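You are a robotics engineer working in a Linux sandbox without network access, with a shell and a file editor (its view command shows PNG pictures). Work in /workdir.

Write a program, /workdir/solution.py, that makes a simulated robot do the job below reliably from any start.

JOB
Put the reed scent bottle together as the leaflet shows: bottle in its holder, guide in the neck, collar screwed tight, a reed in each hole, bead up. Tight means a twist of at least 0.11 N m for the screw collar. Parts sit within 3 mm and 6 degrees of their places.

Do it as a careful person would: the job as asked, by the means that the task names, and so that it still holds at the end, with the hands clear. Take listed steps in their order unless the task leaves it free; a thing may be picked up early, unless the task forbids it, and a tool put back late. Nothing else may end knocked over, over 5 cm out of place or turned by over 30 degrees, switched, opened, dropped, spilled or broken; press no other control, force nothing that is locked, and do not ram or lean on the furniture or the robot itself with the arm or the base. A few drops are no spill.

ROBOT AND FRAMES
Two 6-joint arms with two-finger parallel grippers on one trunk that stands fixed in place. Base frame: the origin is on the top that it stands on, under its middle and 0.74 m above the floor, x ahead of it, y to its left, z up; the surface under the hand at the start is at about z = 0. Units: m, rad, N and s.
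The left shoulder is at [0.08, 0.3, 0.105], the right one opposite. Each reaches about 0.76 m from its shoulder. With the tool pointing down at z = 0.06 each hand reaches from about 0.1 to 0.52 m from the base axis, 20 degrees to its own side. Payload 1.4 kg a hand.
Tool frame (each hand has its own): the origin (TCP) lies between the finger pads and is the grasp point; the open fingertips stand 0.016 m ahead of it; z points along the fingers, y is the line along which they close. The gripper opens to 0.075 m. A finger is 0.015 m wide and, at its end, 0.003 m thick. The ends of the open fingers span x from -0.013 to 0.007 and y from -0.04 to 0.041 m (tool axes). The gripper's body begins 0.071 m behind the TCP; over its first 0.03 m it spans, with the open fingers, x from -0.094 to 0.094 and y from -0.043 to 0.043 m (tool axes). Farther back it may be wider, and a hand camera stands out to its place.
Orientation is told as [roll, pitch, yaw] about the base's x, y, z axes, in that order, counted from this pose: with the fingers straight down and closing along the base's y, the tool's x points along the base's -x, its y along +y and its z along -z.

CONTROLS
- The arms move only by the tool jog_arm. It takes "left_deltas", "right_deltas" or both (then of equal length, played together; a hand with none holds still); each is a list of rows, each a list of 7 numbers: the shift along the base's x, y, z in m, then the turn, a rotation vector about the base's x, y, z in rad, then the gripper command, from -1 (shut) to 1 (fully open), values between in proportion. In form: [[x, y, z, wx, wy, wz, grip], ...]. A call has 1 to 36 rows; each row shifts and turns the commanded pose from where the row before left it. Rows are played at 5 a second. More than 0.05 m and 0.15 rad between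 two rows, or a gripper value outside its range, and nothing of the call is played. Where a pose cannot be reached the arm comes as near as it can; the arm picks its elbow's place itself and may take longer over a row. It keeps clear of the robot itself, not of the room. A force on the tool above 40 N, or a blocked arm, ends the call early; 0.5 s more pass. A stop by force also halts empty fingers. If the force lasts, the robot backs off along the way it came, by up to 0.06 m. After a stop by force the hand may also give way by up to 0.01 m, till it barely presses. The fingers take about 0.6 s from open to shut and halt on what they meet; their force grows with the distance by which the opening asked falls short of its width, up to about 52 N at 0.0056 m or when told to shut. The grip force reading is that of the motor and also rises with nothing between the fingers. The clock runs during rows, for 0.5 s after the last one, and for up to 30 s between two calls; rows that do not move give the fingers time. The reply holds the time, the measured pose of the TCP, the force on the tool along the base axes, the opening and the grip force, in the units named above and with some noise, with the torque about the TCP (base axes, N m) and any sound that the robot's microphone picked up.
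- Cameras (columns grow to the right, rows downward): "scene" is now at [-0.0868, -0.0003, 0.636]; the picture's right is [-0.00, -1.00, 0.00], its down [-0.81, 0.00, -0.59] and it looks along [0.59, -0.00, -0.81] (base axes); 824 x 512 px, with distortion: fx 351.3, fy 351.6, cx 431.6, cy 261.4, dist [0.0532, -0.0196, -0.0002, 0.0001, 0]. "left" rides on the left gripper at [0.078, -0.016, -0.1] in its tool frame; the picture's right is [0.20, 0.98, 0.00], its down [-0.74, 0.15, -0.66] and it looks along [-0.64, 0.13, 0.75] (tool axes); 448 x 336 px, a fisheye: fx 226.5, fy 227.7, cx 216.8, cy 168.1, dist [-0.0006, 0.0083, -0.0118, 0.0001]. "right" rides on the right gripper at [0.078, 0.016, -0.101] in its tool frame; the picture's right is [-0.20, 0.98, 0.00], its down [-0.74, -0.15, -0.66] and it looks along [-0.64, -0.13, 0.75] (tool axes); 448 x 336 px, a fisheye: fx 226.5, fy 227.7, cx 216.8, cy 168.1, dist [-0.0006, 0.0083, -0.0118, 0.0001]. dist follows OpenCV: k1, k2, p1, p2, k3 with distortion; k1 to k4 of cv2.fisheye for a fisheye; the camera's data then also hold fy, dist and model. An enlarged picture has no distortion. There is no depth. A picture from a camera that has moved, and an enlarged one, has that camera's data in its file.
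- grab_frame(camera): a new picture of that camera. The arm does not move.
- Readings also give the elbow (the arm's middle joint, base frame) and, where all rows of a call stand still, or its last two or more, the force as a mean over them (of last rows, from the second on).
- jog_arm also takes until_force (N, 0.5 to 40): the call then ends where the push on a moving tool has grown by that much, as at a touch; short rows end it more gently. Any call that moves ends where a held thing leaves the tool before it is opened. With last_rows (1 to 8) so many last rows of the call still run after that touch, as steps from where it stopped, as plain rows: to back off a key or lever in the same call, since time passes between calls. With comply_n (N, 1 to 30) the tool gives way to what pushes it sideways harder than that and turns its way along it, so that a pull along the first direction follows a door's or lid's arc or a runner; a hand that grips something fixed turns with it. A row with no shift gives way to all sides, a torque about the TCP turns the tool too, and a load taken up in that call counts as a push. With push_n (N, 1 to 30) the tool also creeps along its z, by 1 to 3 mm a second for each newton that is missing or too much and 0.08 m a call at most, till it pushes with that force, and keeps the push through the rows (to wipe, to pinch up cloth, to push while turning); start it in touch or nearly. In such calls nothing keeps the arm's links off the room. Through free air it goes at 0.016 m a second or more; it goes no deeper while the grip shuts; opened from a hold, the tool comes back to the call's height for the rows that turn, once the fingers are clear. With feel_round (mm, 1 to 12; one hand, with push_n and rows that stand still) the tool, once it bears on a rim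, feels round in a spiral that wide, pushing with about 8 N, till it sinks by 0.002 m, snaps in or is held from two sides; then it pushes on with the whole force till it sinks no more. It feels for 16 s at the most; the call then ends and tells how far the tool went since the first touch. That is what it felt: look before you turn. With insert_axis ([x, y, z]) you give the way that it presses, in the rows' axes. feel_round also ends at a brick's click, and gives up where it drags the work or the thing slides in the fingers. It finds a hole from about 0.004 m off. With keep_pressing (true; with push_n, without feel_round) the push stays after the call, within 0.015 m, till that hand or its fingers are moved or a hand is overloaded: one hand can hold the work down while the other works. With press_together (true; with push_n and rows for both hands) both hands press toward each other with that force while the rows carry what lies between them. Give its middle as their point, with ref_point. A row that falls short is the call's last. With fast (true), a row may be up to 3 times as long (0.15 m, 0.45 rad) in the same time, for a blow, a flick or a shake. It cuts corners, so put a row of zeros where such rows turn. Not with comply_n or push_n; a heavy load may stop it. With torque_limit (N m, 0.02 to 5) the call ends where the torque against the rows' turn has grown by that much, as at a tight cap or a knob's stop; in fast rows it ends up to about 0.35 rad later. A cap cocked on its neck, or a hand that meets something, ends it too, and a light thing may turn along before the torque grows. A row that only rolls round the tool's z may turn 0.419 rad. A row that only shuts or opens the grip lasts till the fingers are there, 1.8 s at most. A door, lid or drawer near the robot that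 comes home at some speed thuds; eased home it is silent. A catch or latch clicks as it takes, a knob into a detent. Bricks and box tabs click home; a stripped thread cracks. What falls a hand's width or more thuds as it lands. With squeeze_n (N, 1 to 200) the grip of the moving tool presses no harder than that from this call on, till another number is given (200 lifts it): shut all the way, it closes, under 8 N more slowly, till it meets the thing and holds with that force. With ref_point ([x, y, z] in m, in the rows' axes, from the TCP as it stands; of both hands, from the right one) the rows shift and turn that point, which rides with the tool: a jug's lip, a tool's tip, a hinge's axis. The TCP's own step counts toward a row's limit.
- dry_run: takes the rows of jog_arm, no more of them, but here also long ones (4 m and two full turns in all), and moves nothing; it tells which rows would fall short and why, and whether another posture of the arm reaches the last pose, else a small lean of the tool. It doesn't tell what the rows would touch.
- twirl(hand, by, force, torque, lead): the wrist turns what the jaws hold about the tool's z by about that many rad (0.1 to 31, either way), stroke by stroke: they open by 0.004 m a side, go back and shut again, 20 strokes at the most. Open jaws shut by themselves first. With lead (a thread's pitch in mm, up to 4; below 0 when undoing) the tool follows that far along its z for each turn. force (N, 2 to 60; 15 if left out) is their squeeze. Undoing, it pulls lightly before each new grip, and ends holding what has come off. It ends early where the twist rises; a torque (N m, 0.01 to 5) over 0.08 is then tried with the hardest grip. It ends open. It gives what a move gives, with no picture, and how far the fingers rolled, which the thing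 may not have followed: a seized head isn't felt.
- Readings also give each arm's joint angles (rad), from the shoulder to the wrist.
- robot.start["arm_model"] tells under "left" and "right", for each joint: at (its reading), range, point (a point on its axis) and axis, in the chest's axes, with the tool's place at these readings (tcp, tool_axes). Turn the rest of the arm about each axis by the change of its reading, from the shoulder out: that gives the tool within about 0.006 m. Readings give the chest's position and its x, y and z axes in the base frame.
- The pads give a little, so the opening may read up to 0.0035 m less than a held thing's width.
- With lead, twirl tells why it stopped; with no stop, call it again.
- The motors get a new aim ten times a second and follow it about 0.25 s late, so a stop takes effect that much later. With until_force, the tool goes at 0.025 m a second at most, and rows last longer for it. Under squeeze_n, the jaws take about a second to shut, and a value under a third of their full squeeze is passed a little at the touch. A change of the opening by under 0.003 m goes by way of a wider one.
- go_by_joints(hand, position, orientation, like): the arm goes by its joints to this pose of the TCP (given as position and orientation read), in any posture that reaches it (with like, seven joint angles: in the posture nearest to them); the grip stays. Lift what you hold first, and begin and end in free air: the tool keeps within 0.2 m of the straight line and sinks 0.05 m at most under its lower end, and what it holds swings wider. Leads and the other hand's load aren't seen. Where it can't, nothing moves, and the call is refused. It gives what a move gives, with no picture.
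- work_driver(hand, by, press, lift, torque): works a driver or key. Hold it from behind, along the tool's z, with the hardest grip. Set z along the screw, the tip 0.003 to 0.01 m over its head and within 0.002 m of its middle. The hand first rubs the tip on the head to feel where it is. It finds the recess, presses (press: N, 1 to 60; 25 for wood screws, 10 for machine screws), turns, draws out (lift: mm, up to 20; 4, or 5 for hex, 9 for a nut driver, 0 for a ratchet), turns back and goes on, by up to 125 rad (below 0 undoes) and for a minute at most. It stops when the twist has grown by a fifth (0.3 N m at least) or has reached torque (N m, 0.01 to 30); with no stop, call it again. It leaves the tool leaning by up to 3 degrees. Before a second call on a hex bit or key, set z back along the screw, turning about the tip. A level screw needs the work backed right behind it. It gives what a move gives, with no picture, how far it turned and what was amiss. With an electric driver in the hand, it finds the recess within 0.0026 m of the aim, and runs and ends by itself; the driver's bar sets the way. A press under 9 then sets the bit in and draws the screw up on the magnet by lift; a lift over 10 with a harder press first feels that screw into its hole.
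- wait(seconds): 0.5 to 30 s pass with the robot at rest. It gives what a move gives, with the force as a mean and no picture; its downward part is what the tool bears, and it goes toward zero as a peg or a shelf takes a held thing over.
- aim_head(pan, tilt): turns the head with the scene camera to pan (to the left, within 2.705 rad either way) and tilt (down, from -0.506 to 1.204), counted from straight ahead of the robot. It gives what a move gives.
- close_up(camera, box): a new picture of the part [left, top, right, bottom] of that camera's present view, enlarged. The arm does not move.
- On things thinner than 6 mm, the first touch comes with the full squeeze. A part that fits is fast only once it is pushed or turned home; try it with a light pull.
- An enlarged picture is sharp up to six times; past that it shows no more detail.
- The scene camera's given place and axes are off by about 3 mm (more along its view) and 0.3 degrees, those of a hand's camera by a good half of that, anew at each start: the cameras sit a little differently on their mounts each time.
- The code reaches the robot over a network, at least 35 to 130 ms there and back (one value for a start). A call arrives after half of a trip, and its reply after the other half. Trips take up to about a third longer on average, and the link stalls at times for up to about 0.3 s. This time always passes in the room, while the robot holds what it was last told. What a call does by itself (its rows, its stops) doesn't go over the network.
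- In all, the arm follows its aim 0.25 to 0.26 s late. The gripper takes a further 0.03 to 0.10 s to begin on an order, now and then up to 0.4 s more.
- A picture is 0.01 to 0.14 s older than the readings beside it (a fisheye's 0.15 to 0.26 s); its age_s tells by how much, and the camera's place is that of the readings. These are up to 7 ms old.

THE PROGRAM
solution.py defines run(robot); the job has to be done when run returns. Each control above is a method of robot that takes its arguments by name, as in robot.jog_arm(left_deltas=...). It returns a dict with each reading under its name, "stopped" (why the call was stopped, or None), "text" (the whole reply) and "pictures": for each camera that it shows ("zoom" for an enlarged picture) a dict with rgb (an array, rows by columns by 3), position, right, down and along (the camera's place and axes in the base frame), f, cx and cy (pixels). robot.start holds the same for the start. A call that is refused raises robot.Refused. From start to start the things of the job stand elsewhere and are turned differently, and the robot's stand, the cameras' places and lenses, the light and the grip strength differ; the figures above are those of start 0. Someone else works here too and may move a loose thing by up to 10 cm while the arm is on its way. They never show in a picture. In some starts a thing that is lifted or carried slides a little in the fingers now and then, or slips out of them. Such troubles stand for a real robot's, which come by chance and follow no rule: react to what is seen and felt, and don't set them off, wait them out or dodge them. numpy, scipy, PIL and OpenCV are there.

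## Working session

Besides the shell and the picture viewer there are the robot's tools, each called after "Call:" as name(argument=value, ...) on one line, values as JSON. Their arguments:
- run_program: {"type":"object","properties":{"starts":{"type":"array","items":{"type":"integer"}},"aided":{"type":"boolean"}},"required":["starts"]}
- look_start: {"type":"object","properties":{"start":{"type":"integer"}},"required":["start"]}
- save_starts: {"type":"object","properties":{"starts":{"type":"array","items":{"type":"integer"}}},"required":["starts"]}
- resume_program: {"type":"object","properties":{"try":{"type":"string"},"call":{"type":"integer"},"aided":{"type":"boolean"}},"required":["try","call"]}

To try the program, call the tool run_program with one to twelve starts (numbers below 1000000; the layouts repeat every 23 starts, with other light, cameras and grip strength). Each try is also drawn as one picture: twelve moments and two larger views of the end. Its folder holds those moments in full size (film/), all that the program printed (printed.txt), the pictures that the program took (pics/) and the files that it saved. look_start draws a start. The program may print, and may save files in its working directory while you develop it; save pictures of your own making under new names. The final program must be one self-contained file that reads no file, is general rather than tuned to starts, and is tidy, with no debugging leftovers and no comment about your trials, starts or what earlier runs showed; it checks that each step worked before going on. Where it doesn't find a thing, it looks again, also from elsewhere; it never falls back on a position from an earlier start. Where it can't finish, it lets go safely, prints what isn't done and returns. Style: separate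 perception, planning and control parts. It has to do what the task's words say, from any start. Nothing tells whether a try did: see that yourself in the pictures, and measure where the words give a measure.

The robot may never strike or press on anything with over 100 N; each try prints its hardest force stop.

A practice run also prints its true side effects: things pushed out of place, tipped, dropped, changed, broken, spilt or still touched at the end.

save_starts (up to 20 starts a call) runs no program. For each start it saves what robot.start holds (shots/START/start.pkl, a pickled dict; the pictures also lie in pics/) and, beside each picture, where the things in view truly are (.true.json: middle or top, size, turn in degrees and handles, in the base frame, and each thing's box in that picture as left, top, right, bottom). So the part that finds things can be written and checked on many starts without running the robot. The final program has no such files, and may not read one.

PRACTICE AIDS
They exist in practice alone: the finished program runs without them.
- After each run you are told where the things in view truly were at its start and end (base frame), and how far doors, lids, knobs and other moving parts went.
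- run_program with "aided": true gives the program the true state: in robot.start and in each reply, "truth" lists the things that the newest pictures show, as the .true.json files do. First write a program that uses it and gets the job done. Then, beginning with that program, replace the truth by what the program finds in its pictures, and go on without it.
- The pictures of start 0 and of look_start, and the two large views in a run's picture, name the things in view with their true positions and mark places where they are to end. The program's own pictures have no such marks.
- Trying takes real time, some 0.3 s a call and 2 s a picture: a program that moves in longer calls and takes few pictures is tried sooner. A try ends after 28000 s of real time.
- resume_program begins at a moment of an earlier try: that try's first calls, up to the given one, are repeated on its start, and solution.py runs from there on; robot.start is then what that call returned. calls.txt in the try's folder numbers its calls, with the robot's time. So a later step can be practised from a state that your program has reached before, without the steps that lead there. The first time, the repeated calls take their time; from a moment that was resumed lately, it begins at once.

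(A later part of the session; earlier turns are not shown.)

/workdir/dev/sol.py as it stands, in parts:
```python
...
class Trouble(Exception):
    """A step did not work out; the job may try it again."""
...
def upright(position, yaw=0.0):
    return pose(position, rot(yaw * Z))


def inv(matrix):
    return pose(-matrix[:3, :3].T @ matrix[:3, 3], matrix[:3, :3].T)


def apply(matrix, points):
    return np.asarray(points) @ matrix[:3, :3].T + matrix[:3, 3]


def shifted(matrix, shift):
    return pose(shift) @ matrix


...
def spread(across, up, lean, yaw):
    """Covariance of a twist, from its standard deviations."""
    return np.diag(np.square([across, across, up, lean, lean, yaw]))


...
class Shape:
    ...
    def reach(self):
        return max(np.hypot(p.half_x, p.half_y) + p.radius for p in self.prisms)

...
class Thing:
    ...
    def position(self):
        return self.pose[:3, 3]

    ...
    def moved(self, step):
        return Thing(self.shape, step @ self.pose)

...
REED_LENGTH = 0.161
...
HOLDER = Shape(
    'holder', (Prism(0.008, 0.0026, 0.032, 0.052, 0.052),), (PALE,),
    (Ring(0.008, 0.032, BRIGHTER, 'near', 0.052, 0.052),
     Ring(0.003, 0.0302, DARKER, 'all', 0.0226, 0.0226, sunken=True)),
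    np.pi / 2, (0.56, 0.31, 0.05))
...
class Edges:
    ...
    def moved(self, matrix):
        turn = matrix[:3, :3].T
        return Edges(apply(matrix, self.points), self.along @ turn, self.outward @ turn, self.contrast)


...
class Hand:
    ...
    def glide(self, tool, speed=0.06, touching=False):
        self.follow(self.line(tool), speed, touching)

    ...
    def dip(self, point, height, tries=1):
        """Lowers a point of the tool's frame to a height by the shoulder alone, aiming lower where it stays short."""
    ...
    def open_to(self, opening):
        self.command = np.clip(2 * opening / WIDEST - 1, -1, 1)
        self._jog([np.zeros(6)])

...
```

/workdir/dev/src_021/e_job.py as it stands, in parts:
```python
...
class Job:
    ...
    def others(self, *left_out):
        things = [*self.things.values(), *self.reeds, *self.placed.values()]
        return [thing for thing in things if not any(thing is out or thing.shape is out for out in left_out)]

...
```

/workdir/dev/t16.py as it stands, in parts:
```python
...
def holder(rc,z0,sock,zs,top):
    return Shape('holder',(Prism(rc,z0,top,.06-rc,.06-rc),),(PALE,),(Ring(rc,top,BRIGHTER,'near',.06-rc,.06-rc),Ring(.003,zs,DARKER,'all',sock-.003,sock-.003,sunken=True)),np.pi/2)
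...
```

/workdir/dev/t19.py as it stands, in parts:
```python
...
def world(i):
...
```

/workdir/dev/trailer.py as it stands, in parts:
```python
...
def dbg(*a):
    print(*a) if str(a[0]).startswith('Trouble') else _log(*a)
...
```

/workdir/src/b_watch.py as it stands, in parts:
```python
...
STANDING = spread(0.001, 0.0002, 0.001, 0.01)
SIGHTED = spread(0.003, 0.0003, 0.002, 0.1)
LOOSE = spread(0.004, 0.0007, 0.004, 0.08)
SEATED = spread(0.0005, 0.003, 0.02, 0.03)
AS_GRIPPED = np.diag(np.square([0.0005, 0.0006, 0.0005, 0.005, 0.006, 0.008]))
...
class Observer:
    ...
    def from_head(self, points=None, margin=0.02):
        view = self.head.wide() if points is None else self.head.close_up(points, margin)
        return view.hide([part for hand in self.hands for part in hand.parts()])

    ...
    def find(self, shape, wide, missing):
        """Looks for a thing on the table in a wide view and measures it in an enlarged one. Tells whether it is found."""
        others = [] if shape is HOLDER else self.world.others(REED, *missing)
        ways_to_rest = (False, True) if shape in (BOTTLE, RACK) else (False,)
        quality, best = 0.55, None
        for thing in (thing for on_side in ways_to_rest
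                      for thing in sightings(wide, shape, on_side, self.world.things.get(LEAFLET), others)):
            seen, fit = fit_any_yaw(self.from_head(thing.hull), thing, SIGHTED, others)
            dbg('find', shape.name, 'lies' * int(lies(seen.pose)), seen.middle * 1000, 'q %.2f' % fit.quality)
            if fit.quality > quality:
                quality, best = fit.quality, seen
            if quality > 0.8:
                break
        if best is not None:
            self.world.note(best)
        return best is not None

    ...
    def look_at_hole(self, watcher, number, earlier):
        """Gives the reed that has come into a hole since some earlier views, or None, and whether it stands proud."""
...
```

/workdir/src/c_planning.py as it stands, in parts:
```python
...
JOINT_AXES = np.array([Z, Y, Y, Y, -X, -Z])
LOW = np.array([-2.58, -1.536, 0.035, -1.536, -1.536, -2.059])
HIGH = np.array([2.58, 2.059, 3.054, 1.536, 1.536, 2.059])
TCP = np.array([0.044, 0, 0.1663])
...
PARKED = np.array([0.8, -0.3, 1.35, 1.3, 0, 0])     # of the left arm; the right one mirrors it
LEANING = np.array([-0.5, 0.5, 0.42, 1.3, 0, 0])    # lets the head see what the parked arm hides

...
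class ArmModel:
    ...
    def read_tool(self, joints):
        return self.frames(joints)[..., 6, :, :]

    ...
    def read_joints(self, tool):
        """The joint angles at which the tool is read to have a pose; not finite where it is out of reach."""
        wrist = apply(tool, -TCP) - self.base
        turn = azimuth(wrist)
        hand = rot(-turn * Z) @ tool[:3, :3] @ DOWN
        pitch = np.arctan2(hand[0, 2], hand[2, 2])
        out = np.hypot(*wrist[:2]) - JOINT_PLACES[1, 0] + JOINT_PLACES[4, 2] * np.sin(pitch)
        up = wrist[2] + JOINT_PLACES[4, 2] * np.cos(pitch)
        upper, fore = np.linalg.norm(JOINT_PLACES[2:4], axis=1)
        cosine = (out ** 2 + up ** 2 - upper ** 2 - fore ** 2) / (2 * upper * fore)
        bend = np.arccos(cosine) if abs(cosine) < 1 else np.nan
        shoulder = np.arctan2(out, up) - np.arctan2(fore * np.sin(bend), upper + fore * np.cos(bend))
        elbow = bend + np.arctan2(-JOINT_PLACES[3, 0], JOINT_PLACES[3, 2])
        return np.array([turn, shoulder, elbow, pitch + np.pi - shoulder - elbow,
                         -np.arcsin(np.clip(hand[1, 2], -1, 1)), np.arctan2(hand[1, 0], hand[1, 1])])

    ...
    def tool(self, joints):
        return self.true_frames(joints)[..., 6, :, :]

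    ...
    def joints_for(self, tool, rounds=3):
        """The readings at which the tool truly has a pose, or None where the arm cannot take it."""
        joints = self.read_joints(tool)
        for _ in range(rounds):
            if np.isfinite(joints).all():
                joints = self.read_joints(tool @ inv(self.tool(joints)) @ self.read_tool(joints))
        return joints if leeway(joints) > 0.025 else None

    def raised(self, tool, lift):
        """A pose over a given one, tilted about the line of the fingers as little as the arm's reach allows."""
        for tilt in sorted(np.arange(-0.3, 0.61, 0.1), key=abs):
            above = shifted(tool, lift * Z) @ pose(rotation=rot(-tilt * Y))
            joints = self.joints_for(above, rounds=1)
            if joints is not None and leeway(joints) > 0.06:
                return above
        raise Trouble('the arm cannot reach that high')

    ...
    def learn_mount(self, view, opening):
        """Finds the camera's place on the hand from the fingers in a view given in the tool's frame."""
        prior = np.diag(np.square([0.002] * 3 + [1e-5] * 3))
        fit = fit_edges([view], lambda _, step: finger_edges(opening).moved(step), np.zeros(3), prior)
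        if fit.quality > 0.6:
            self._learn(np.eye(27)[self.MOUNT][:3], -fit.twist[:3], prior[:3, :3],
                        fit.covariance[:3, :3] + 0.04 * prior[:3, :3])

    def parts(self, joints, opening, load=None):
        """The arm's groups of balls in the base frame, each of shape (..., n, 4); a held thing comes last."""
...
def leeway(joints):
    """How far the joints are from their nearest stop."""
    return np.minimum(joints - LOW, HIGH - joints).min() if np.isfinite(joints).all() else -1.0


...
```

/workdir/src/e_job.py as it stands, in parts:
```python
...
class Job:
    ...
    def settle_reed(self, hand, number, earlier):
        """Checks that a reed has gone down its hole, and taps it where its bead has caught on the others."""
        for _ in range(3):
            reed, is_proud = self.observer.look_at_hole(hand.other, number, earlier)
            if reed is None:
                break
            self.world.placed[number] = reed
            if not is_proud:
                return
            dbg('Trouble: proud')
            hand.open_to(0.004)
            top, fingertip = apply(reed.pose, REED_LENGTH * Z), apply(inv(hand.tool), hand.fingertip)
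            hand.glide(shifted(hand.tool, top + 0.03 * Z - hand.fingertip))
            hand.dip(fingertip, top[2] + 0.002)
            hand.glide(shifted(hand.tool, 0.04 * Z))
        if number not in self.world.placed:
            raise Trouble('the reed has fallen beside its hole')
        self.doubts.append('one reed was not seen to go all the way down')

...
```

```bash
cd /workdir; cp -r src dev/src_027; python3 - <<'EOF'
import re
def sub(path, old, new):
    s = open(path).read()
    assert s.count(old) == 1, (path, old, s.count(old))
    open(path, 'w').write(s.replace(old, new))

w = 'src/b_watch.py'
sub(w, "SIGHTED = spread(0.003, 0.0003, 0.002, 0.1)\n", "SIGHTED = spread(0.003, 0.0003, 0.002, 0.1)\nFIRST_SIGHTED = spread(0.005, 0.007, 0.002, 0.1)    # while the head camera's height is still in doubt\n")
sub(w, """        quality, best = 0.55, None
        for thing in (thing""", """        prior = SIGHTED if HOLDER in self.world.things else FIRST_SIGHTED
        quality, best = 0.55, None
        for thing in (thing""")
sub(w, "self.from_head(thing.hull), thing, SIGHTED, others)", "self.from_head(thing.hull), thing, prior, others)")
sub(w, """        if fit.quality > 0.6:
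            seen = Thing(HOLDER, fit.moved(holder.pose))
            self.head.correction = shifted(self.head.correction, -seen.position[2] * Z)
            self.world.things[HOLDER] = Thing(HOLDER, upright(seen.position * [1, 1, 0], seen.yaw))
""", """        seen = Thing(HOLDER, fit.moved(holder.pose)) if fit.quality > 0.6 else holder
        self.head.correction = shifted(self.head.correction, -seen.position[2] * Z)
        self.world.things[HOLDER] = Thing(HOLDER, upright(seen.position * [1, 1, 0], seen.yaw))
""")

p = 'src/c_planning.py'
sub(p, "LOW = np.array([-2.58, -1.536, 0.035, -1.536, -1.536, -2.059])\n", "LOW = np.array([-2.58, -1.536, 0.42, -1.536, -1.536, -2.059])    # keeps the elbow from going straight\n")
sub(p, "LEANING = np.array([-0.5, 0.5, 0.42, 1.3, 0, 0])    #", "LEANING = np.array([-0.5, 0.5, 0.6, 1.1, 0, 0])     #")
sub(p, "read to have a pose; not finite where it is out of reach.", "read to have a pose; past a stop where it is out of reach.")
sub(p, "bend = np.arccos(cosine) if abs(cosine) < 1 else np.nan", "bend = np.arccos(np.clip(cosine, -1, 1))")
sub(p, """            if np.isfinite(joints).all():
                joints = self.read_joints(tool @ inv(self.tool(joints)) @ self.read_tool(joints))
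""", """            joints = self.read_joints(tool @ inv(self.tool(joints)) @ self.read_tool(joints))
""")
sub(p, ".min() if np.isfinite(joints).all() else -1.0", ".min()")
sub(p, '''    def raised(self, tool, lift):
        """A pose over a given one, tilted about the line of the fingers as little as the arm's reach allows."""
        for tilt in sorted(np.arange(-0.3, 0.61, 0.1), key=abs):
''', '''    def raised(self, tool, *lifts):
        """A pose over a given one by the first lift that is in reach, tilted about the line of the fingers if need be."""
        for lift, tilt in itertools.product(lifts, sorted(np.arange(-0.3, 0.61, 0.1), key=abs)):
''')

j = 'src/e_job.py'
sub(j, '''        """Checks that a reed has gone down its hole, and taps it where its bead has caught on the others."""
        for _ in range(3):
            reed, is_proud = self.observer.look_at_hole(hand.other, number, earlier)
            if reed is None:
                break
            self.world.placed[number] = reed
            if not is_proud:
                return
            dbg('Trouble: proud')
            hand.open_to(0.004)
            top, fingertip = apply(reed.pose, REED_LENGTH * Z), apply(inv(hand.tool), hand.fingertip)
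            hand.glide(shifted(hand.tool, top + 0.03 * Z - hand.fingertip))
            hand.dip(fingertip, top[2] + 0.002)
            hand.glide(shifted(hand.tool, 0.04 * Z))
        if number not in self.world.placed:
            raise Trouble('the reed has fallen beside its hole')
        self.doubts''', '''        """Checks that a reed has gone down its hole, and taps it where its bead may have caught on the others."""
        for taps in range(3):
            seen, is_proud = self.observer.look_at_hole(hand.other, number, earlier)
            if seen is not None:
                self.world.placed[number] = seen
            if number not in self.world.placed:
                raise Trouble('the reed has fallen beside its hole')
            if not is_proud and (seen is not None or taps):
                return
            dbg('Trouble: proud', seen is not None)
            hand.open_to(0.004)
            top, fingertip = apply(self.world.placed[number].pose, REED_LENGTH * Z), apply(inv(hand.tool), hand.fingertip)
            hand.glide(shifted(hand.tool, top + 0.03 * Z - hand.fingertip))
            hand.dip(fingertip, top[2] + 0.002)
            hand.glide(shifted(hand.tool, 0.04 * Z))
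        self.doubts''')
EOF
cat dev/t33.py; cat dev/par.sh; cat dev/m1.py
```

```text
from lib import *
import types
S0=pickle.load(open('/workdir/shots/0/start.pkl','rb'))
def true_world(i):
    th=truth_of(i); W=World()
    for n,sh in NAMES.items():
        if n in th: W.things[sh]=true_thing(th[n])
    W.things.setdefault(HOLDER,Thing(HOLDER,upright([.3,-.18,0])))
    if 'leaflet' in th:
        L=th['leaflet']; yaw=np.radians(L['yaw']+90)
        W.things[LEAFLET]=Thing(LEAFLET,pose(np.array(L['centre'])*[1,1,0]-.089*heading(yaw),rot(yaw*Z)@rot(LEAFLET_LEAN*Y)))
    else: W.things[LEAFLET]=find_leaflet(View(pickle.load(open(f'/workdir/shots/{i}/start.pkl','rb'))['pictures']['scene'])) or Thing(LEAFLET,pose([.6,0,0],rot(.52*Y)))
    if th['reed rack']['tilt']>45: W.things[RACK]=on_table(RACK,np.array(th['reed rack']['centre'])*[1,1,0],True).turned(np.radians(89))
    R=W[RACK]
    for k in range(5):
        s=R.pose@pose([(k-2)*REED_PITCH,0,RACK_FLOOR]); W.reeds.append(Thing(REED,twisted(s,np.r_[0,0,0,.06*np.cross(Z,R.axis)],apply(s,.025*Z))))
    return W
def fake_job(i):
    robot=types.SimpleNamespace(start=S0,Refused=KeyboardInterrupt); job=Job(robot); W=true_world(i)
    job.world.things,job.world.reeds=W.things,W.reeds; job.moves=0; job.log=[]
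    for h in job.hands:
        h.joints=h.parked
        def follow(way,*a,h=h,**k): h.joints=way[-1]; job.moves+=len(way)
        h.follow=follow; h.regain_aim=lambda:None; h.open_to=lambda o,h=h:setattr(h,'opening',o); h.close_up=lambda *a:None
        h.line_up=lambda *a,**k:False; h.grip=lambda f:None
    O=job.observer
    L=[.67,.47,.46,.52,.42,.47,.57,.47,.52,.73,.42,.42,.48,.62,.52,.46,.77,.58,.77,.57,.52,.52,.76][i%23]; job.world.table_sides=L-1.3,L
    for h in job.hands: h.parked=job.planner.plan_parking(h); job.park(h)
    for h in job.hands: job.travel(h,h.mirrored(LEANING)); job.park(h)
    O.look_at=lambda hand,thing,*a:thing; O.measure_load=lambda *a,**k:None; O.look_at_holder=lambda h,**k:job.world[HOLDER]
    O.look_at_reed=lambda *a:None; O.begin_watch=lambda w:None; O.measure_reed_beside=lambda *a:None
    O.look_at_hole=lambda w,n,e:(job.world.reed_in(n),False)
    def hip(shape,height):
        t=job.world.things.get(shape); return 0.0 if t is not None and not job.world.is_on_table(shape) else np.inf
    O.height_in_place=hip
    def survey(*shapes):
        for s in shapes:
            t=job.world[s]
            job.world.things[s]=t.moved(pose((on_table(s,0*Z,lies(t.pose)).middle[2]-t.middle[2])*Z))
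    job.survey=survey
    def take_hold(hand,thing): hand.opening=PART_OF[thing.shape].width; hand.load=between_pads(thing.moved(inv(hand.tool)))
    job.take_hold=take_hold
    def put(hand,part,yaw):
        seat=Thing(part.shape,job.world[HOLDER].pose@pose(part.seat*Z)); T=held_frame(seat,yaw)@grip_of(hand.load)
        job.travel(hand,hand.model.joints_for(shifted(T,(part.clear+.018)*Z))); hand.glide(T); job.let_go(hand,hand.held)
    job.put=put
    def enter_hole(hand,plan,e): hand.glide(tool_holding(hand.load,[*job.world.hole(plan.hole)[:2],.125],plan.yaw))
    job.enter_hole=enter_hole
    sol.dbg=lambda *a:job.log.append(a)
    return job
if __name__=='__main__':
  for i in map(int,sys.argv[1:]):
    job=fake_job(i); t=time.time(); out=[]
    try:
        for p in PARTS:
            if p.shape in job.world.things: job.fit_part(p)
            else: job.world.things[p.shape]=Thing(p.shape,job.world[HOLDER].pose@pose(p.seat*Z)); job.world.assembled.append(p.shape)
        job.world.things[COLLAR]=job.world[COLLAR].moved(pose(-.006*Z))
        while len(job.world.placed)<5: job.place_reed()
        job.clear_hands()
    except Exception as e: out.append('FAIL %r %s'%(e,[f.lineno for f in __import__('traceback').extract_tb(e.__traceback__)]))
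    print(i,'%.0fs'%(time.time()-t),job.moves,' '.join('%s%s%.2f%s'%(a[0][0],a[1][0],a[2],'*'*(a[0]!='reed' and a[5] is not None)) if a[0] in('bottle','guide','collar','reed') else a[3][6:9] if a[0]=='  hole' else '!%.0f'%(a[1][0]*1000) if a[0]=='  way' and a[2] is None else '' if a[0]=='  way' else a[0][16:20] if a[0].startswith('  appr') else '' for a in job.log),*out,flush=True)
#!/bin/bash
# par.sh script args... : splits the args over two processes
s=$1; shift; a=(); b=(); k=0
for x in "$@"; do if (( k++ % 2 )); then b+=($x); else a+=($x); fi; done
export OMP_NUM_THREADS=1 OPENBLAS_NUM_THREADS=1
python3 $s "${a[@]}" > /tmp/a.txt 2>&1 & sleep 2; python3 $s "${b[@]}" > /tmp/b.txt 2>&1; wait; sort -s -n -k1,1 /tmp/a.txt /tmp/b.txt
TRACED=['first_survey','calibrate','pick','put','set_down','park','tighten','recover','take_reed','bring_reed','settle_reed']
def MAIN(robot): _run(robot)
```

```bash
cd /workdir; cat src/b_perception.py
```

```text
# =============================================================================
# Perception
# =============================================================================

class View:
    """A picture with its camera; colours are counted from those of the table."""

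    def __init__(self, picture, table=None):
        self.rgb = np.asarray(picture['rgb'])
        self.size = np.array(self.rgb.shape[1::-1])
        left, _, right = np.linalg.svd(np.c_[picture['right'], picture['down'], picture['along']])
        self.pose = pose(picture['position'], left @ right)
        self.focal = np.array([picture['f'], picture.get('fy', picture['f'])])
        self.centre = np.array([picture['cx'], picture['cy']]) - 0.5
        self.dist = np.array(picture.get('dist', np.zeros(5)), float)
        self.fisheye = picture.get('model') == 'fisheye'
        self.hidden = np.zeros(self.rgb.shape[:2], np.uint8)
        self._gradients = {}

        self.smooth = (cv2.GaussianBlur(self.rgb.astype(np.float32), (0, 0), 0.6) + 6) / 255
        red, green, blue = np.log(self.smooth).transpose(2, 0, 1)
        colours = np.dstack([np.log(255 * self.smooth.mean(2)), red - green, green - blue])
        self.table = self._table_colour(colours) if table is None else table
        colours -= self.table
        colours[..., 1:] = cv2.GaussianBlur(colours[..., 1:], (0, 0), 0.7)
        self.channels = np.dstack([colours, np.clip(colours[..., 1:], 0.0, 0.13).sum(2)])

    @staticmethod
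    def _table_colour(colours):
        flat = colours[::3, ::3].reshape(-1, 3)
        flat = flat[flat[:, 0] > np.percentile(flat[:, 0], 20)]
        return np.median(flat[flat[:, 1] < np.percentile(flat[:, 1], 5) + 0.08], axis=0)

    @property
    def eye(self):
        return self.pose[:3, 3]

    def project(self, points):
        local, k = apply(inv(self.pose), points), self.dist
        across = np.linalg.norm(local[..., :2], axis=-1, keepdims=True) + 1e-12
        if self.fisheye:
            r = np.arctan2(across, local[..., 2:])
            r = r * np.polyval([k[3], k[2], k[1], k[0], 1], r * r)
        else:
            r = across / np.maximum(local[..., 2:], 1e-3)
            r = r * np.polyval([k[1], k[0], 1], np.minimum(r * r, 2.5))
        return local[..., :2] / across * r * self.focal + self.centre

    def rays(self, pixels):
        matrix = np.array([[self.focal[0], 0, self.centre[0]], [0, self.focal[1], self.centre[1]], [0, 0, 1]])
        undistort = cv2.fisheye.undistortPoints if self.fisheye else cv2.undistortPoints
        flat = undistort(np.asarray(pixels, float).reshape(-1, 1, 2), matrix, self.dist).reshape(-1, 2)
        return unit(np.c_[flat, np.ones(len(flat))] @ self.pose[:3, :3].T)

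    def at_height(self, pixels, z):
        rays = self.rays(pixels)
        return self.eye + rays * (z - self.eye[2]) / np.minimum(rays[:, 2:], -1e-3)

    def slopes(self, points):
        """Pixels moved per metre along each base axis, as an n x 2 x 3 array."""
        return np.stack([self.project(points + 1e-5 * axis) - self.project(points) for axis in (X, Y, Z)], -1) / 1e-5

    def scale(self, point):
        return np.sqrt(np.prod(np.linalg.svd(self.slopes(point), compute_uv=False)))

    def sample(self, pixels, raw=False):
        grid = np.float32(pixels).reshape(len(pixels), -1, 2)
        values = cv2.remap(self.smooth if raw else self.channels, grid[..., 0], grid[..., 1], cv2.INTER_CUBIC,
                           borderMode=cv2.BORDER_REPLICATE)
        return values.reshape(*pixels.shape[:-1], -1)

    def gradient(self, contrast, cell):
        """The slopes along columns and rows of a mix of the channels, shrunk to cells of some pixels."""
        if (contrast, cell) not in self._gradients:
            columns, rows = self.size // cell
            mix = self.channels[:rows * cell, :columns * cell] @ np.float32(contrast)
            mix = cv2.GaussianBlur(cv2.resize(mix, (columns, rows), interpolation=cv2.INTER_AREA), (0, 0), 0.8)
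            self._gradients[contrast, cell] = np.array(np.gradient(mix)[::-1])
        return self._gradients[contrast, cell]

    def hide(self, parts):
        """Marks where the picture shows the robot, given as convex groups of balls."""
        ways = np.array([[np.cos(angle), np.sin(angle)] for angle in np.arange(10) * np.pi / 5])
        for balls in parts:
            sights = balls[:, :3] - self.eye
            balls = balls[sights @ self.pose[:3, 2] > np.maximum(balls[:, 3], 0.3 * np.linalg.norm(sights, axis=1))]
            if len(balls):
                sights = unit(balls[:, :3] - self.eye)
                right = unit(np.cross(self.pose[:3, 1], sights))
                around = np.einsum('wa,abk->bwk', ways, np.array([right, np.cross(sights, right)]))
                outline = self.project(balls[:, None, :3] + (balls[:, None, 3:] + 0.0005) * around).reshape(-1, 2)
                cv2.fillConvexPoly(self.hidden, cv2.convexHull(np.int32(outline.clip(-9000, 9000))), 1)
        return self

    def shows(self, points, others=()):
        """Which points lie in the picture, hidden neither by the robot nor by other things."""
        pixels = self.project(points)
        shown = np.all((pixels > 3) & (pixels < self.size - 4), axis=1)
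        shown[shown] = self.hidden[tuple(np.int32(pixels[shown].round()).T[::-1])] == 0
        ways = unit(self.eye - points)
        for other in others:
            size = np.hypot(other.shape.reach, other.shape.height / 2)
            along = ((other.middle - points) * ways).sum(1)
            near = shown & (np.linalg.norm(points + along[:, None] * ways - other.middle, axis=1) < size)
            depths = np.maximum(along[near, None] + np.arange(-size, size, 0.002), 0.003)
            shown[near] = other.distance(points[near, None] + depths[..., None] * ways[near, None]).min(1) > 0.0007
        return shown


class Camera:
    """Takes views with one camera; correction turns its given pose into the true one."""

    def __init__(self, robot, name):
        self.robot, self.name = robot, name
        self.lens = View(robot.start['pictures'][name])
        self.correction = np.eye(4)

    def _view(self, picture, table):
        view = View(picture, table)
        view.pose = self.correction @ view.pose
        return view

    def wide(self):
        self.lens = self._view(self.robot.grab_frame(camera=self.name)['pictures'][self.name], None)
        return self.lens

    def close_up(self, points, margin):
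        """An enlarged view of some points and a margin round them."""
        pixels = self.lens.project(points)
        margin = margin * self.lens.scale(points.mean(0))
        low, high = np.maximum(pixels.min(0) - margin, 0), np.minimum(pixels.max(0) + margin, self.lens.size)
        if np.any(high - low < 8):
            raise Trouble(f'the {self.name} camera does not face what it should show')
        reply = self.robot.close_up(camera=self.name, box=[int(value) for value in (*low, *high)])
        return self._view(reply['pictures']['zoom'], self.lens.table)


@dataclass
class Edges:
    """Points on edges, in their thing's frame, with the way along and out of each."""
    points: np.ndarray
    along: np.ndarray
    outward: np.ndarray
    contrast: np.ndarray

    def __getitem__(self, keep):
        return Edges(self.points[keep], self.along[keep], self.outward[keep], self.contrast[keep])

    @staticmethod
    def of(points, along, outward, contrast):
        return Edges(points, *(np.broadcast_to(part, (len(points), np.shape(part)[-1]))
                               for part in (along, outward, contrast)))

    @staticmethod
    def joined(parts):
        return Edges(*(np.vstack(column) for column in zip(*(vars(part).values() for part in parts))))

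    def moved(self, matrix):
        turn = matrix[:3, :3].T
        return Edges(apply(matrix, self.points), self.along @ turn, self.outward @ turn, self.contrast)


def ring_edges(ring, step):
    if ring.half_x == ring.half_y == 0:
        angles = np.linspace(0, 2 * np.pi, max(12, int(2 * np.pi * ring.radius / step)), endpoint=False)
        outward = np.array([heading(angle) for angle in angles])
        points = ring.radius * outward
    else:
        sides = [(normal, normal * (depth + ring.radius) + np.cross(Z, normal) * offset)
                 for normal, depth, half in ((X, ring.half_x, ring.half_y), (-X, ring.half_x, ring.half_y),
                                             (Y, ring.half_y, ring.half_x), (-Y, ring.half_y, ring.half_x))
                 for offset in np.arange(step / 2 - half, half, step)]
        outward, points = np.array(sides).transpose(1, 0, 2)
    return Edges.of(points + [*ring.centre, ring.z], np.cross(Z, outward), outward, ring.contrast)


def side_edges(prism, contrast, eye, step):
    """The two upright lines along which a prism's side turns away from the eye."""
    lines = []
    for turn in (1, -1):
        corners = np.array([[i * prism.half_x, j * prism.half_y, 0] for i in (1, -1) for j in (1, -1)])
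        ways = (eye - corners) * [1, 1, 0]
        offsets = np.arccos(np.clip(prism.radius / np.linalg.norm(ways, axis=1), 0, 1))
        normals = np.array([heading(azimuth(way) + turn * offset) for way, offset in zip(ways, offsets)])
        k = np.argmax((corners * normals).sum(1))
        heights = np.arange(prism.bottom + min(step, 0.002), prism.top - 0.001, step)
        lines.append(Edges.of(corners[k] + prism.radius * normals[k] + heights[:, None] * Z, Z, normals[k], contrast))
    return lines


def shape_edges(shape, eye):
    """The edges of a shape that show from a point given in its frame."""
    step = np.clip(shape.reach / 12, 0.0016, 0.012)
    depths = np.geomspace(0.0004, 2 * shape.reach + shape.height, 36)

    def is_free(points, both_ways):
        steps = np.r_[-depths, 0, depths] if both_ways else depths
        return shape.distance(points[:, None] + steps[:, None] * unit(eye - points)[:, None]).min(1) > 0

    found = []
    for prism, contrast in zip(shape.prisms, shape.outlines):
        if contrast is None:
            continue
        rims = [ring_edges(Ring(prism.radius, z, contrast, 'all', prism.half_x, prism.half_y), step)
                for z in (prism.bottom, prism.top)]
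        edges = Edges.joined(rims + side_edges(prism, contrast, eye, step))
        across = unit(np.cross(edges.along, eye - edges.points))
        ahead, behind = (is_free(edges.points + sign * 0.00025 * across, True) for sign in (1, -1))
        edges.outward = np.where(ahead[:, None], across, -across)
        found.append(edges[ahead != behind])
    for ring in shape.rings:
        edges = ring_edges(ring, step)
        way = unit(eye - edges.points)
        facing = (edges.outward * way).sum(1)
        keep = {'all': facing < 2, 'near': facing > 0.15, 'far': facing < -0.05}[ring.side] & (way[:, 2] > 0.2)
        keep &= facing < way[:, 2] if ring.sunken else is_free(edges.points + 0.0003 * (edges.outward + Z), False)
        found.append(edges[keep])
    return Edges.joined(found)


def edges_in_view(view, things, others=()):
    """The edges of some things that a view should show, in the base frame."""
    parts = []
    for thing in things:
        edges = shape_edges(thing.shape, apply(inv(thing.pose), view.eye)).moved(thing.pose)
        hiding = [other for other in (*things, *others) if other is not thing]
        parts.append(edges[view.shows(edges.points, hiding)])
    return Edges.joined(parts)


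def inward_normals(view, edges):
    slopes = view.slopes(edges.points)
    normals = unit(np.einsum('nij,nj->ni', slopes, edges.along))[:, ::-1] * [1, -1]
    return normals * -np.sign(np.einsum('nij,nj,ni->n', slopes, edges.outward, normals))[:, None]


def best_shift(view, edges, covariance):
    """The shift in the picture, likely under a 2 x 2 covariance, at which the edges match best.

    Gives it with its score and with the size in pixels of the cells that were searched.
    """
    stride = max(1, len(edges.points) // 130)
    edges = edges[::stride]
    pixels, normals = view.project(edges.points), inward_normals(view, edges)
    cell = int(np.clip(np.ptp(pixels, axis=0).max() / 70, 1, 4))
    span = int(min(3.3 * np.sqrt(np.linalg.eigvalsh(covariance).max()) / cell, 70)) + 2
    slopes = {}
    score = np.zeros((2 * span + 1, 2 * span + 1), np.float32)
    for (u, v), normal, contrast in zip(np.int32((pixels + 0.5) // cell), np.float32(normals), map(tuple, edges.contrast)):
        if contrast not in slopes:
            slopes[contrast] = np.pad(view.gradient(contrast, cell), ((0, 0), (span, span + 1), (span, span + 1)))
        if 0 <= u <= view.size[0] // cell and 0 <= v <= view.size[1] // cell:
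            gu, gv = slopes[contrast][:, v:v + 2 * span + 1, u:u + 2 * span + 1]
            across, along = normal[0] * gu + normal[1] * gv, normal[1] * gu - normal[0] * gv
            score += np.clip(across - 0.7 * np.abs(along), 0, 0.06)
    score /= 0.06 * len(pixels)
    shifts = cell * np.dstack(np.meshgrid(*[np.arange(-span, span + 1)] * 2))
    score -= 0.008 * ((shifts @ np.linalg.inv(covariance + cell ** 2 * np.eye(2))) * shifts).sum(2)
    return shifts.reshape(-1, 2)[score.argmax()], score.max(), cell


def nearest_edges(view, edges, width, raw=False):
    """For each edge point: its inward normal, and the offset and strength of the step found along it.

    A raw step is any change of the pixel values; it tells less about the thing, but places the edge without bias.
    """
    pixels, normals = view.project(edges.points), inward_normals(view, edges)
    offsets = np.arange(-width - 2, width + 2.01, 0.5)
    sideways = np.array([-1.0, 0, 1])[:, None] * (normals[:, ::-1] * [1, -1])[:, None, None]
    profile = view.sample(pixels[:, None, None] + offsets[:, None, None] * normals[:, None, None] + sideways, raw).mean(2)
    steps, offsets = profile[:, 5:] - profile[:, :-5], offsets[:-5] + 1.25
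    steps = 1.5 * np.linalg.norm(steps, axis=2) if raw else np.einsum('ntc,nc->nt', steps, edges.contrast)
    inner = steps[:, 1:-1]
    peaks = np.where((inner >= steps[:, :-2]) & (inner >= steps[:, 2:]), np.maximum(inner, 0), 0)
    k = np.argmax(np.sqrt(peaks) * np.exp(-0.5 * (offsets[1:-1] / width) ** 2), axis=1)
    rows = np.arange(len(k))
    before, peak, after = steps[rows, k], steps[rows, k + 1], steps[rows, k + 2]
    fine = np.clip(0.5 * (before - after) / np.minimum(before - 2 * peak + after, -1e-9), -1, 1)
    return normals, offsets[k + 1] + 0.5 * fine, peaks[rows, k]


@dataclass
class Fit:
    """How things have to be moved, as a twist about a centre, to match the pictures."""
    twist: np.ndarray
    centre: np.ndarray
    covariance: np.ndarray
    found: int          # edge points that matched
    quality: float      # their share of those that should show

    def moved(self, matrix):
        return twisted(matrix, self.twist, self.centre)


FEWEST_EDGES = 12
FAINTEST_EDGE = 0.035
NO_FIT = Fit(np.zeros(6), np.zeros(3), np.eye(6), 0, 0.0)
< truncated lines 298-329 >
...               return NO_FIT
            rows.append(twist_slopes(view, edges.points, centre).mean(0))
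            shift, _, cell = best_shift(view, edges, rows[-1] @ prior @ rows[-1].T)
            shifts.append(shift)
        rows, shifts = np.vstack(rows), np.concatenate(shifts)
        twist = prior @ rows.T @ np.linalg.solve(rows @ prior @ rows.T + 0.25 * np.eye(len(rows)), shifts)

    firmness = np.linalg.inv(prior)
    for stage, width in enumerate((2.5 * cell + 1, 2.5 * cell + 1, 1.5 * cell + 1, cell + 1.5, 2.5, 2.0, 2.0)):
        if stage in (0, 2, 4):
            shown = [edges_of(view, step_of()).moved(inv(step_of())) for view in views]
            if min(len(edges.points) for edges in shown) < FEWEST_EDGES:
                return NO_FIT
        rows, offsets, found, noise = [], [], [], []
        for view, edges in zip(views, shown):
            edges = edges.moved(step_of())
            normals, offset, strength = nearest_edges(view, edges, width, raw=stage > 3)
            rows.append(np.einsum('ni,nij->nj', normals, twist_slopes(view, edges.points, centre + twist[:3])))
            offsets.append(offset)
            found.append(strength > FAINTEST_EDGE)
            noise.append(np.full(len(offset), edge_noise(view, centre)))
        rows, offsets, found, noise = map(np.concatenate, (rows, offsets, found, noise))
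        change, tolerance = np.zeros(6), np.maximum(2 * noise, 0.35 * width)
        for _ in range(6):
            misses = offsets - rows @ change
            weights = found / (1 + (misses / tolerance) ** 2) ** 2 / (2.5 * noise) ** 2
            information = rows.T @ (weights[:, None] * rows)
            change = np.linalg.solve(information + firmness, rows.T @ (weights * offsets) - firmness @ twist)
        twist = twist + change
    found = np.concatenate([matches(view, edges.moved(step_of())) for view, edges in zip(views, shown)])
    return Fit(twist, centre, np.linalg.inv(information + firmness), found.sum(), found.mean())


def fit_things(views, things, prior, others=(), search=True):
    """Fits things that are fixed to each other; the twist is about the first one's middle."""
    def edges_of(view, step):
        return edges_in_view(view, [Thing(thing.shape, step @ thing.pose) for thing in things], others)
    return fit_edges(views, edges_of, things[0].middle, prior, search)


def fit_any_yaw(view, thing, prior, others=()):
    """Fits a thing of unknown yaw. Gives it as found, and the fit."""
    slopes = twist_slopes(view, thing.middle[None], thing.middle)[0]
    period, tries = 2 * np.pi if lies(thing.pose) else thing.shape.period, []
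    for yaw in np.linspace(0, period, max(1, int(period / 0.13)), endpoint=False):
        turned = thing.turned(yaw)
        edges = edges_in_view(view, [turned], others)
        if len(edges.points) >= FEWEST_EDGES:
            tries.append((best_shift(view, edges, slopes @ prior @ slopes.T)[1], yaw, turned))
    fits = [(turned, fit_things([view], [turned], prior, others)) for _, _, turned in sorted(tries)[-2:]]
    turned, fit = max(fits, key=lambda pair: pair[1].found, default=(thing, NO_FIT))
    return Thing(thing.shape, fit.moved(turned.pose)), fit


def likeness(view, colour):
    """How much each pixel has a colour, from 0 to 1."""
    return np.exp(-0.5 * np.square((view.channels[..., :3] - colour) / [0.35, 0.06, 0.07]).sum(2))


def table_maps(view, images, leaflet, height, cell, half_width=0.62):
    """A grid over the table at a height, and what some images show there; zero where that is hidden."""
    grid = np.dstack([*np.meshgrid(np.arange(-0.08, 0.66, cell), np.arange(-half_width, half_width, cell), indexing='ij')])
    grid = np.dstack([grid, np.full(grid.shape[:2], height)])
    pixels = np.float32(view.project(grid))
    blocked = view.hidden.copy()
    if leaflet is not None:
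        cv2.fillConvexPoly(blocked, cv2.convexHull(np.int32(view.project(leaflet.hull))), 1)
    return grid, *(cv2.remap(np.float32(image * (blocked == 0)), pixels[..., 0], pixels[..., 1], cv2.INTER_LINEAR)
                   for image in images)


def table_sides(view, known):
    """The least and the greatest y that the table reaches, from a view and from what is known."""
    grid, is_table = table_maps(view, [np.abs(view.channels[..., 1:3]).max(2) < 0.1], None, 0.0, 0.005, 0.9)
    sides = np.r_[known, grid[0, is_table.sum(0) > 8, 1]]
    return sides.min(), sides.max()


def candidates(view, shape, height, leaflet, count=4):
    """Places where a blob of a thing's colour and size stands out from the table, the likeliest first."""
    cell = 0.003
    grid, like, coloured = table_maps(
        view, [likeness(view, shape.colour), np.abs(view.channels[..., 1]) > 0.1], leaflet, 0.7 * height, cell)
    size = max(shape.reach, shape.height / 2) / cell
    inner, outer = (cv2.GaussianBlur(like, (0, 0), factor * size) for factor in (0.5, 1.3))
    score = (inner - outer) * (1.15 - cv2.GaussianBlur(coloured, (0, 0), 1.3 * size))
    places = []
    for _ in range(count):
        i, j = np.unravel_index(score.argmax(), score.shape)
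        if score[i, j] < 0.015:
            break
        places.append(grid[i, j] * [1, 1, 0])
        cv2.circle(score, (int(j), int(i)), int(1.5 * size), 0, -1)
    return places


def sightings(view, shape, on_side, leaflet, others):
    """Where a view may show a thing that stands or lies on the table, the best match first."""
    found = []
    for place in candidates(view, shape, 2 * on_table(shape, np.zeros(3), on_side).middle[2], leaflet):
        thing, fit = fit_any_yaw(view, on_table(shape, place, on_side), spread(0.3 * shape.reach, 0.0005, 0.003, 0.1), others)
        whole = len(shape_edges(shape, apply(inv(thing.pose), view.eye)).points)
        if fit.quality > 0.15 and all(other.distance(thing.middle) > 0.005 for other in others):
            found.append((fit.found / whole, thing))
            if found[-1][0] > 0.6:
                break
    return [thing for share, thing in sorted(found, key=lambda pair: -pair[0]) if share > 0.12]


def finger_edges(opening):
    """Straight stretches of the fingers' outline as their own camera sees it, in the tool's frame."""
    stretches = (((0.0063, 0.0028, 0.0135), (0.0073, 0.0051, -0.004), Y, 9),
                 ((0.0073, 0.0065, -0.012), (0.0083, 0.0127, -0.030), Y, 7),
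                 ((-0.0140, 0, 0.004), (-0.0252, 0, -0.012), -Y, 9),
                 ((0.0055, 0.0005, 0.016), (0.0055, 0.0015, 0.016), Z, 2))
    parts = []
    for mirror, (start, end, outward, count) in itertools.product(([1, 1, 1], [1, -1, 1]), stretches):
        points = (np.linspace(start, end, count) + opening / 2 * Y) * mirror
        parts.append(Edges.of(points, unit(points[-1] - points[0]), outward * mirror, DARKER))
    return Edges.joined(parts)


def find_leaflet(view):
    """The leaning board whose foot and lower sides stand out best from the table, or None."""
    half = LEAFLET.prisms[0].half_y
    foot = np.linspace(-half, half, 24)[:, None] * Y
    sides = [sign * half * Y + np.linspace(0.01, 0.11, 6)[:, None] * Z for sign in (1, -1)]
    inward = np.vstack([np.tile(way, (count, 1)) for way, count in ((Z, 24), (-Y, 6), (Y, 6))])
    outline = np.vstack([foot, *sides])
    places = np.array([[x, y, 0] for x in np.arange(0.25, 0.68, 0.006) for y in np.arange(-0.45, 0.45, 0.012)])
    best = 0.4, None
    for yaw in np.arange(-0.6, 0.61, 0.04):
        turn = rot(yaw * Z) @ rot(LEAFLET_LEAN * Y)
        inside, outside = (view.sample(view.project(places[:, None] + (outline + depth * inward) @ turn.T))
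                           for depth in (0.008, -0.014))
        score = np.mean((inside[..., 1] > 0.2) & (inside[..., 0] > 0.1) & (outside[..., 1] < 0.13), axis=1)
        if score.max() > best[0]:
            best = score.max(), Thing(LEAFLET, pose(places[score.argmax()], turn))
    return best[1]


def reeds_in_rack(view, rack):
    """The reeds that stick in the rack, each leaning as its bead shows."""
    reeds = []
    for number in range(REED_COUNT):
        socket = rack.pose @ pose([(number - (REED_COUNT - 1) / 2) * REED_PITCH, 0, RACK_FLOOR])
        pivot, sag = apply(socket, 0.025 * Z), REED_SAG * np.cross(Z, rack.axis)
        reed = Thing(REED, twisted(socket, np.r_[0, 0, 0, sag], pivot))

        def edges_of(view, step):
            return edges_in_view(view, [reed.moved(step)], [rack])

        fit = fit_edges([view], edges_of, pivot, spread(0.0008, 0.001, 0.022, 0.022))
        if fit.quality > 0.45:
            reeds.append(Thing(REED, fit.moved(reed.pose)))
    return reeds


STEM = REED.prisms[0]
STEM_STEP = 0.00015


def stem_samples(view, points, reeds=(), earlier=None):
    """The brightness at a grid of points, and where it can be used to find a stem.

    That is not on the robot, on other reeds or on what was dark in an earlier view from the same place.
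    """
    pixels, sights = view.project(points), unit(points - view.eye)
    brightness = view.sample(pixels)[..., 0]
    usable = cv2.remap(view.hidden, *np.float32(pixels).transpose(2, 0, 1), cv2.INTER_NEAREST, borderValue=1) == 0
    for reed in reeds:
        axis, offset = reed.axis, view.eye - reed.position
        across = unit(np.cross(sights, axis))
        along = np.cross(sights, across)
        heights = along @ offset / (along @ axis)
        radii = np.where(heights > STEM.top, REED.reach, STEM.radius) + 0.0015
        usable &= (np.abs(across @ offset) > radii) | (np.abs(heights - REED_LENGTH / 2) > REED_LENGTH / 2 + 0.003)
    if earlier is not None:
        before, known = stem_samples(earlier, points)
        usable &= ~known | (before > np.percentile(brightness, 5) + 0.35)
    return brightness, usable


def stem_line(view, points, across, covariance, reeds, earlier):
    """How far the two ends of a row of points lie beside a dark stem, given the covariance of that.

    Also tells for each point whether an edge of the stem could show there, and whether one did.
    """
    span = int((3.5 * np.sqrt(covariance.diagonal().max()) + 0.001) / STEM_STEP)
    inner, outer = int((STEM.radius - 0.0007) / STEM_STEP), int((STEM.radius + 0.0008) / STEM_STEP)
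    offsets = STEM_STEP * np.arange(-span - outer, span + outer + 1)
    brightness, usable = stem_samples(view, points[:, None] + offsets[:, None] * across[:, None], reeds, earlier)
    brightness = cv2.blur(brightness, (5, 1))
    columns = outer + np.arange(2 * span + 1)
    free = np.array([usable[:, columns + side * outer] & usable[:, columns + side * inner] for side in (1, -1)])
    steps = np.array([brightness[:, columns + side * outer] - brightness[:, columns + side * inner] for side in (1, -1)])
    response = np.where(free, np.tanh(np.maximum(steps, 0) / 0.6), 0.15).mean(0)

    ends = np.dstack(np.meshgrid(*[np.arange(-span, span + 1, 1 + span // 60)] * 2)).reshape(-1, 2)
    rows, share = np.arange(len(points)), np.linspace(0, 1, len(points))
    lines = span + np.int32(np.round(ends @ [1 - share, share]))
    odds = (ends @ np.linalg.inv(covariance / STEM_STEP ** 2 + np.eye(2)) * ends).sum(1)
    best = np.argmax(response[rows, lines].mean(1) - 0.006 * odds)
    free, steps = free[:, rows, lines[best]], steps[:, rows, lines[best]]
    return STEM_STEP * ends[best], free.any(0), (free & (steps > 0.2)).any(0) & ~(free & (steps < -0.1)).any(0)


def stem_end(view, reed, reeds):
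    """How far along its axis from where it is thought to end a reed's tip shows, or None."""
    axis = reed.axis
    across = unit(np.cross(axis, view.eye - reed.position))
    heights = np.arange(-0.016, 0.016, 0.0003)
    rim = reed.position + STEM.radius * np.cross(across, axis)
    brightness, usable = stem_samples(
        view, rim + heights[:, None, None] * axis + np.array([0, -0.0035, 0.0035])[:, None] * across, reeds)
    dark = np.tanh(np.maximum(brightness[:, 1:].min(1) - brightness[:, 0], 0) / 0.4)
    k = np.argmax(np.cumsum(0.5 * np.median(dark[-15:]) - dark))
    if 10 < k < len(dark) - 10 and usable[k - 8:k + 9, 0].all() and dark[k + 3:k + 9].mean() > dark[k - 8:k - 2].mean() + 0.4:
        return heights[k]
    return None


def fit_stem(views, reed, prior, others, earlier=(None, None), pivot=BEAD_MIDDLE, tip_shows=False):
    """Fits a reed by its dark stem; the twist is about a height on it, and the quality that of the worst view."""
    centre, twist, covariance = apply(reed.pose, pivot * Z), np.zeros(6), prior
    reeds = [other for other in others if other.shape is REED]
    solids = [other for other in others if other.shape is not REED]
    counts, shares = [], []

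    def take_in(rows, misses, information):
        nonlocal twist, covariance
        covariance = np.linalg.inv(np.linalg.inv(covariance) + rows.T @ information @ rows)
        twist = twist + covariance @ rows.T @ information @ misses

    for view, before in zip(views, earlier):
        points = apply(twisted(reed.pose, twist, centre), np.arange(0.003, STEM.top - 0.005, 0.0015)[:, None] * Z)
        shown = np.flatnonzero(view.shows(points, solids))
        if len(shown) < FEWEST_EDGES:
            return NO_FIT
        points = points[shown[0]:shown[-1] + 1]
        across = unit(np.cross(points[-1] - points[0], view.eye - points))
        rows = np.c_[across, np.cross(points - centre, across)][[0, -1]]
        offsets, free, found = stem_line(view, points, across, rows @ covariance @ rows.T, reeds, before)
        weights = np.linspace([1, 0], [0, 1], len(points))[found]
        take_in(rows, offsets, weights.T @ weights / 0.0008 ** 2)
        counts.append(found.sum())
        shares.append(found.sum() / max(free.sum(), FEWEST_EDGES))
    for view in views if tip_shows else ():
        seen = Thing(REED, twisted(reed.pose, twist, centre))
        end = stem_end(view, seen, reeds)
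        if end is not None:
            way = np.cross(unit(view.eye - seen.position), unit(np.cross(seen.axis, view.eye - seen.position)))
            take_in(np.r_[way, np.cross(seen.position - centre, way)][None], [end * way @ seen.axis],
                    np.eye(1) / 0.0005 ** 2)
    return Fit(twist, centre, covariance, min(counts), min(shares))


def fit_bead(view, reed, prior, others):
    """Fits a reed by its bead and the stem just under it; the twist is about the bead."""
    def edges_of(view, step):
        edges = edges_in_view(view, [reed.moved(step)], others)
        return edges[apply(inv(step @ reed.pose), edges.points)[:, 2] > 0.1]
    return fit_edges([view], edges_of, apply(reed.pose, BEAD_MIDDLE * Z), prior)


def stands_proud(view, reed):
    """Whether a reed's stem, dark and without a shaded bead's warm colour, shows where its bead should be."""
    points = apply(reed.pose, np.linspace((0.11, 0.149), (0.14, 0.158), 12).T[..., None] * Z)
    stem, bead = view.sample(view.project(points))
    excess = bead - stem[np.argsort(stem[:, 0])[:3]].mean(0)
    return view.shows(points[1]).all() and np.mean((excess[:, 0] < 0.4) & (excess @ WOODEN < 0.3)) > 0.35
```

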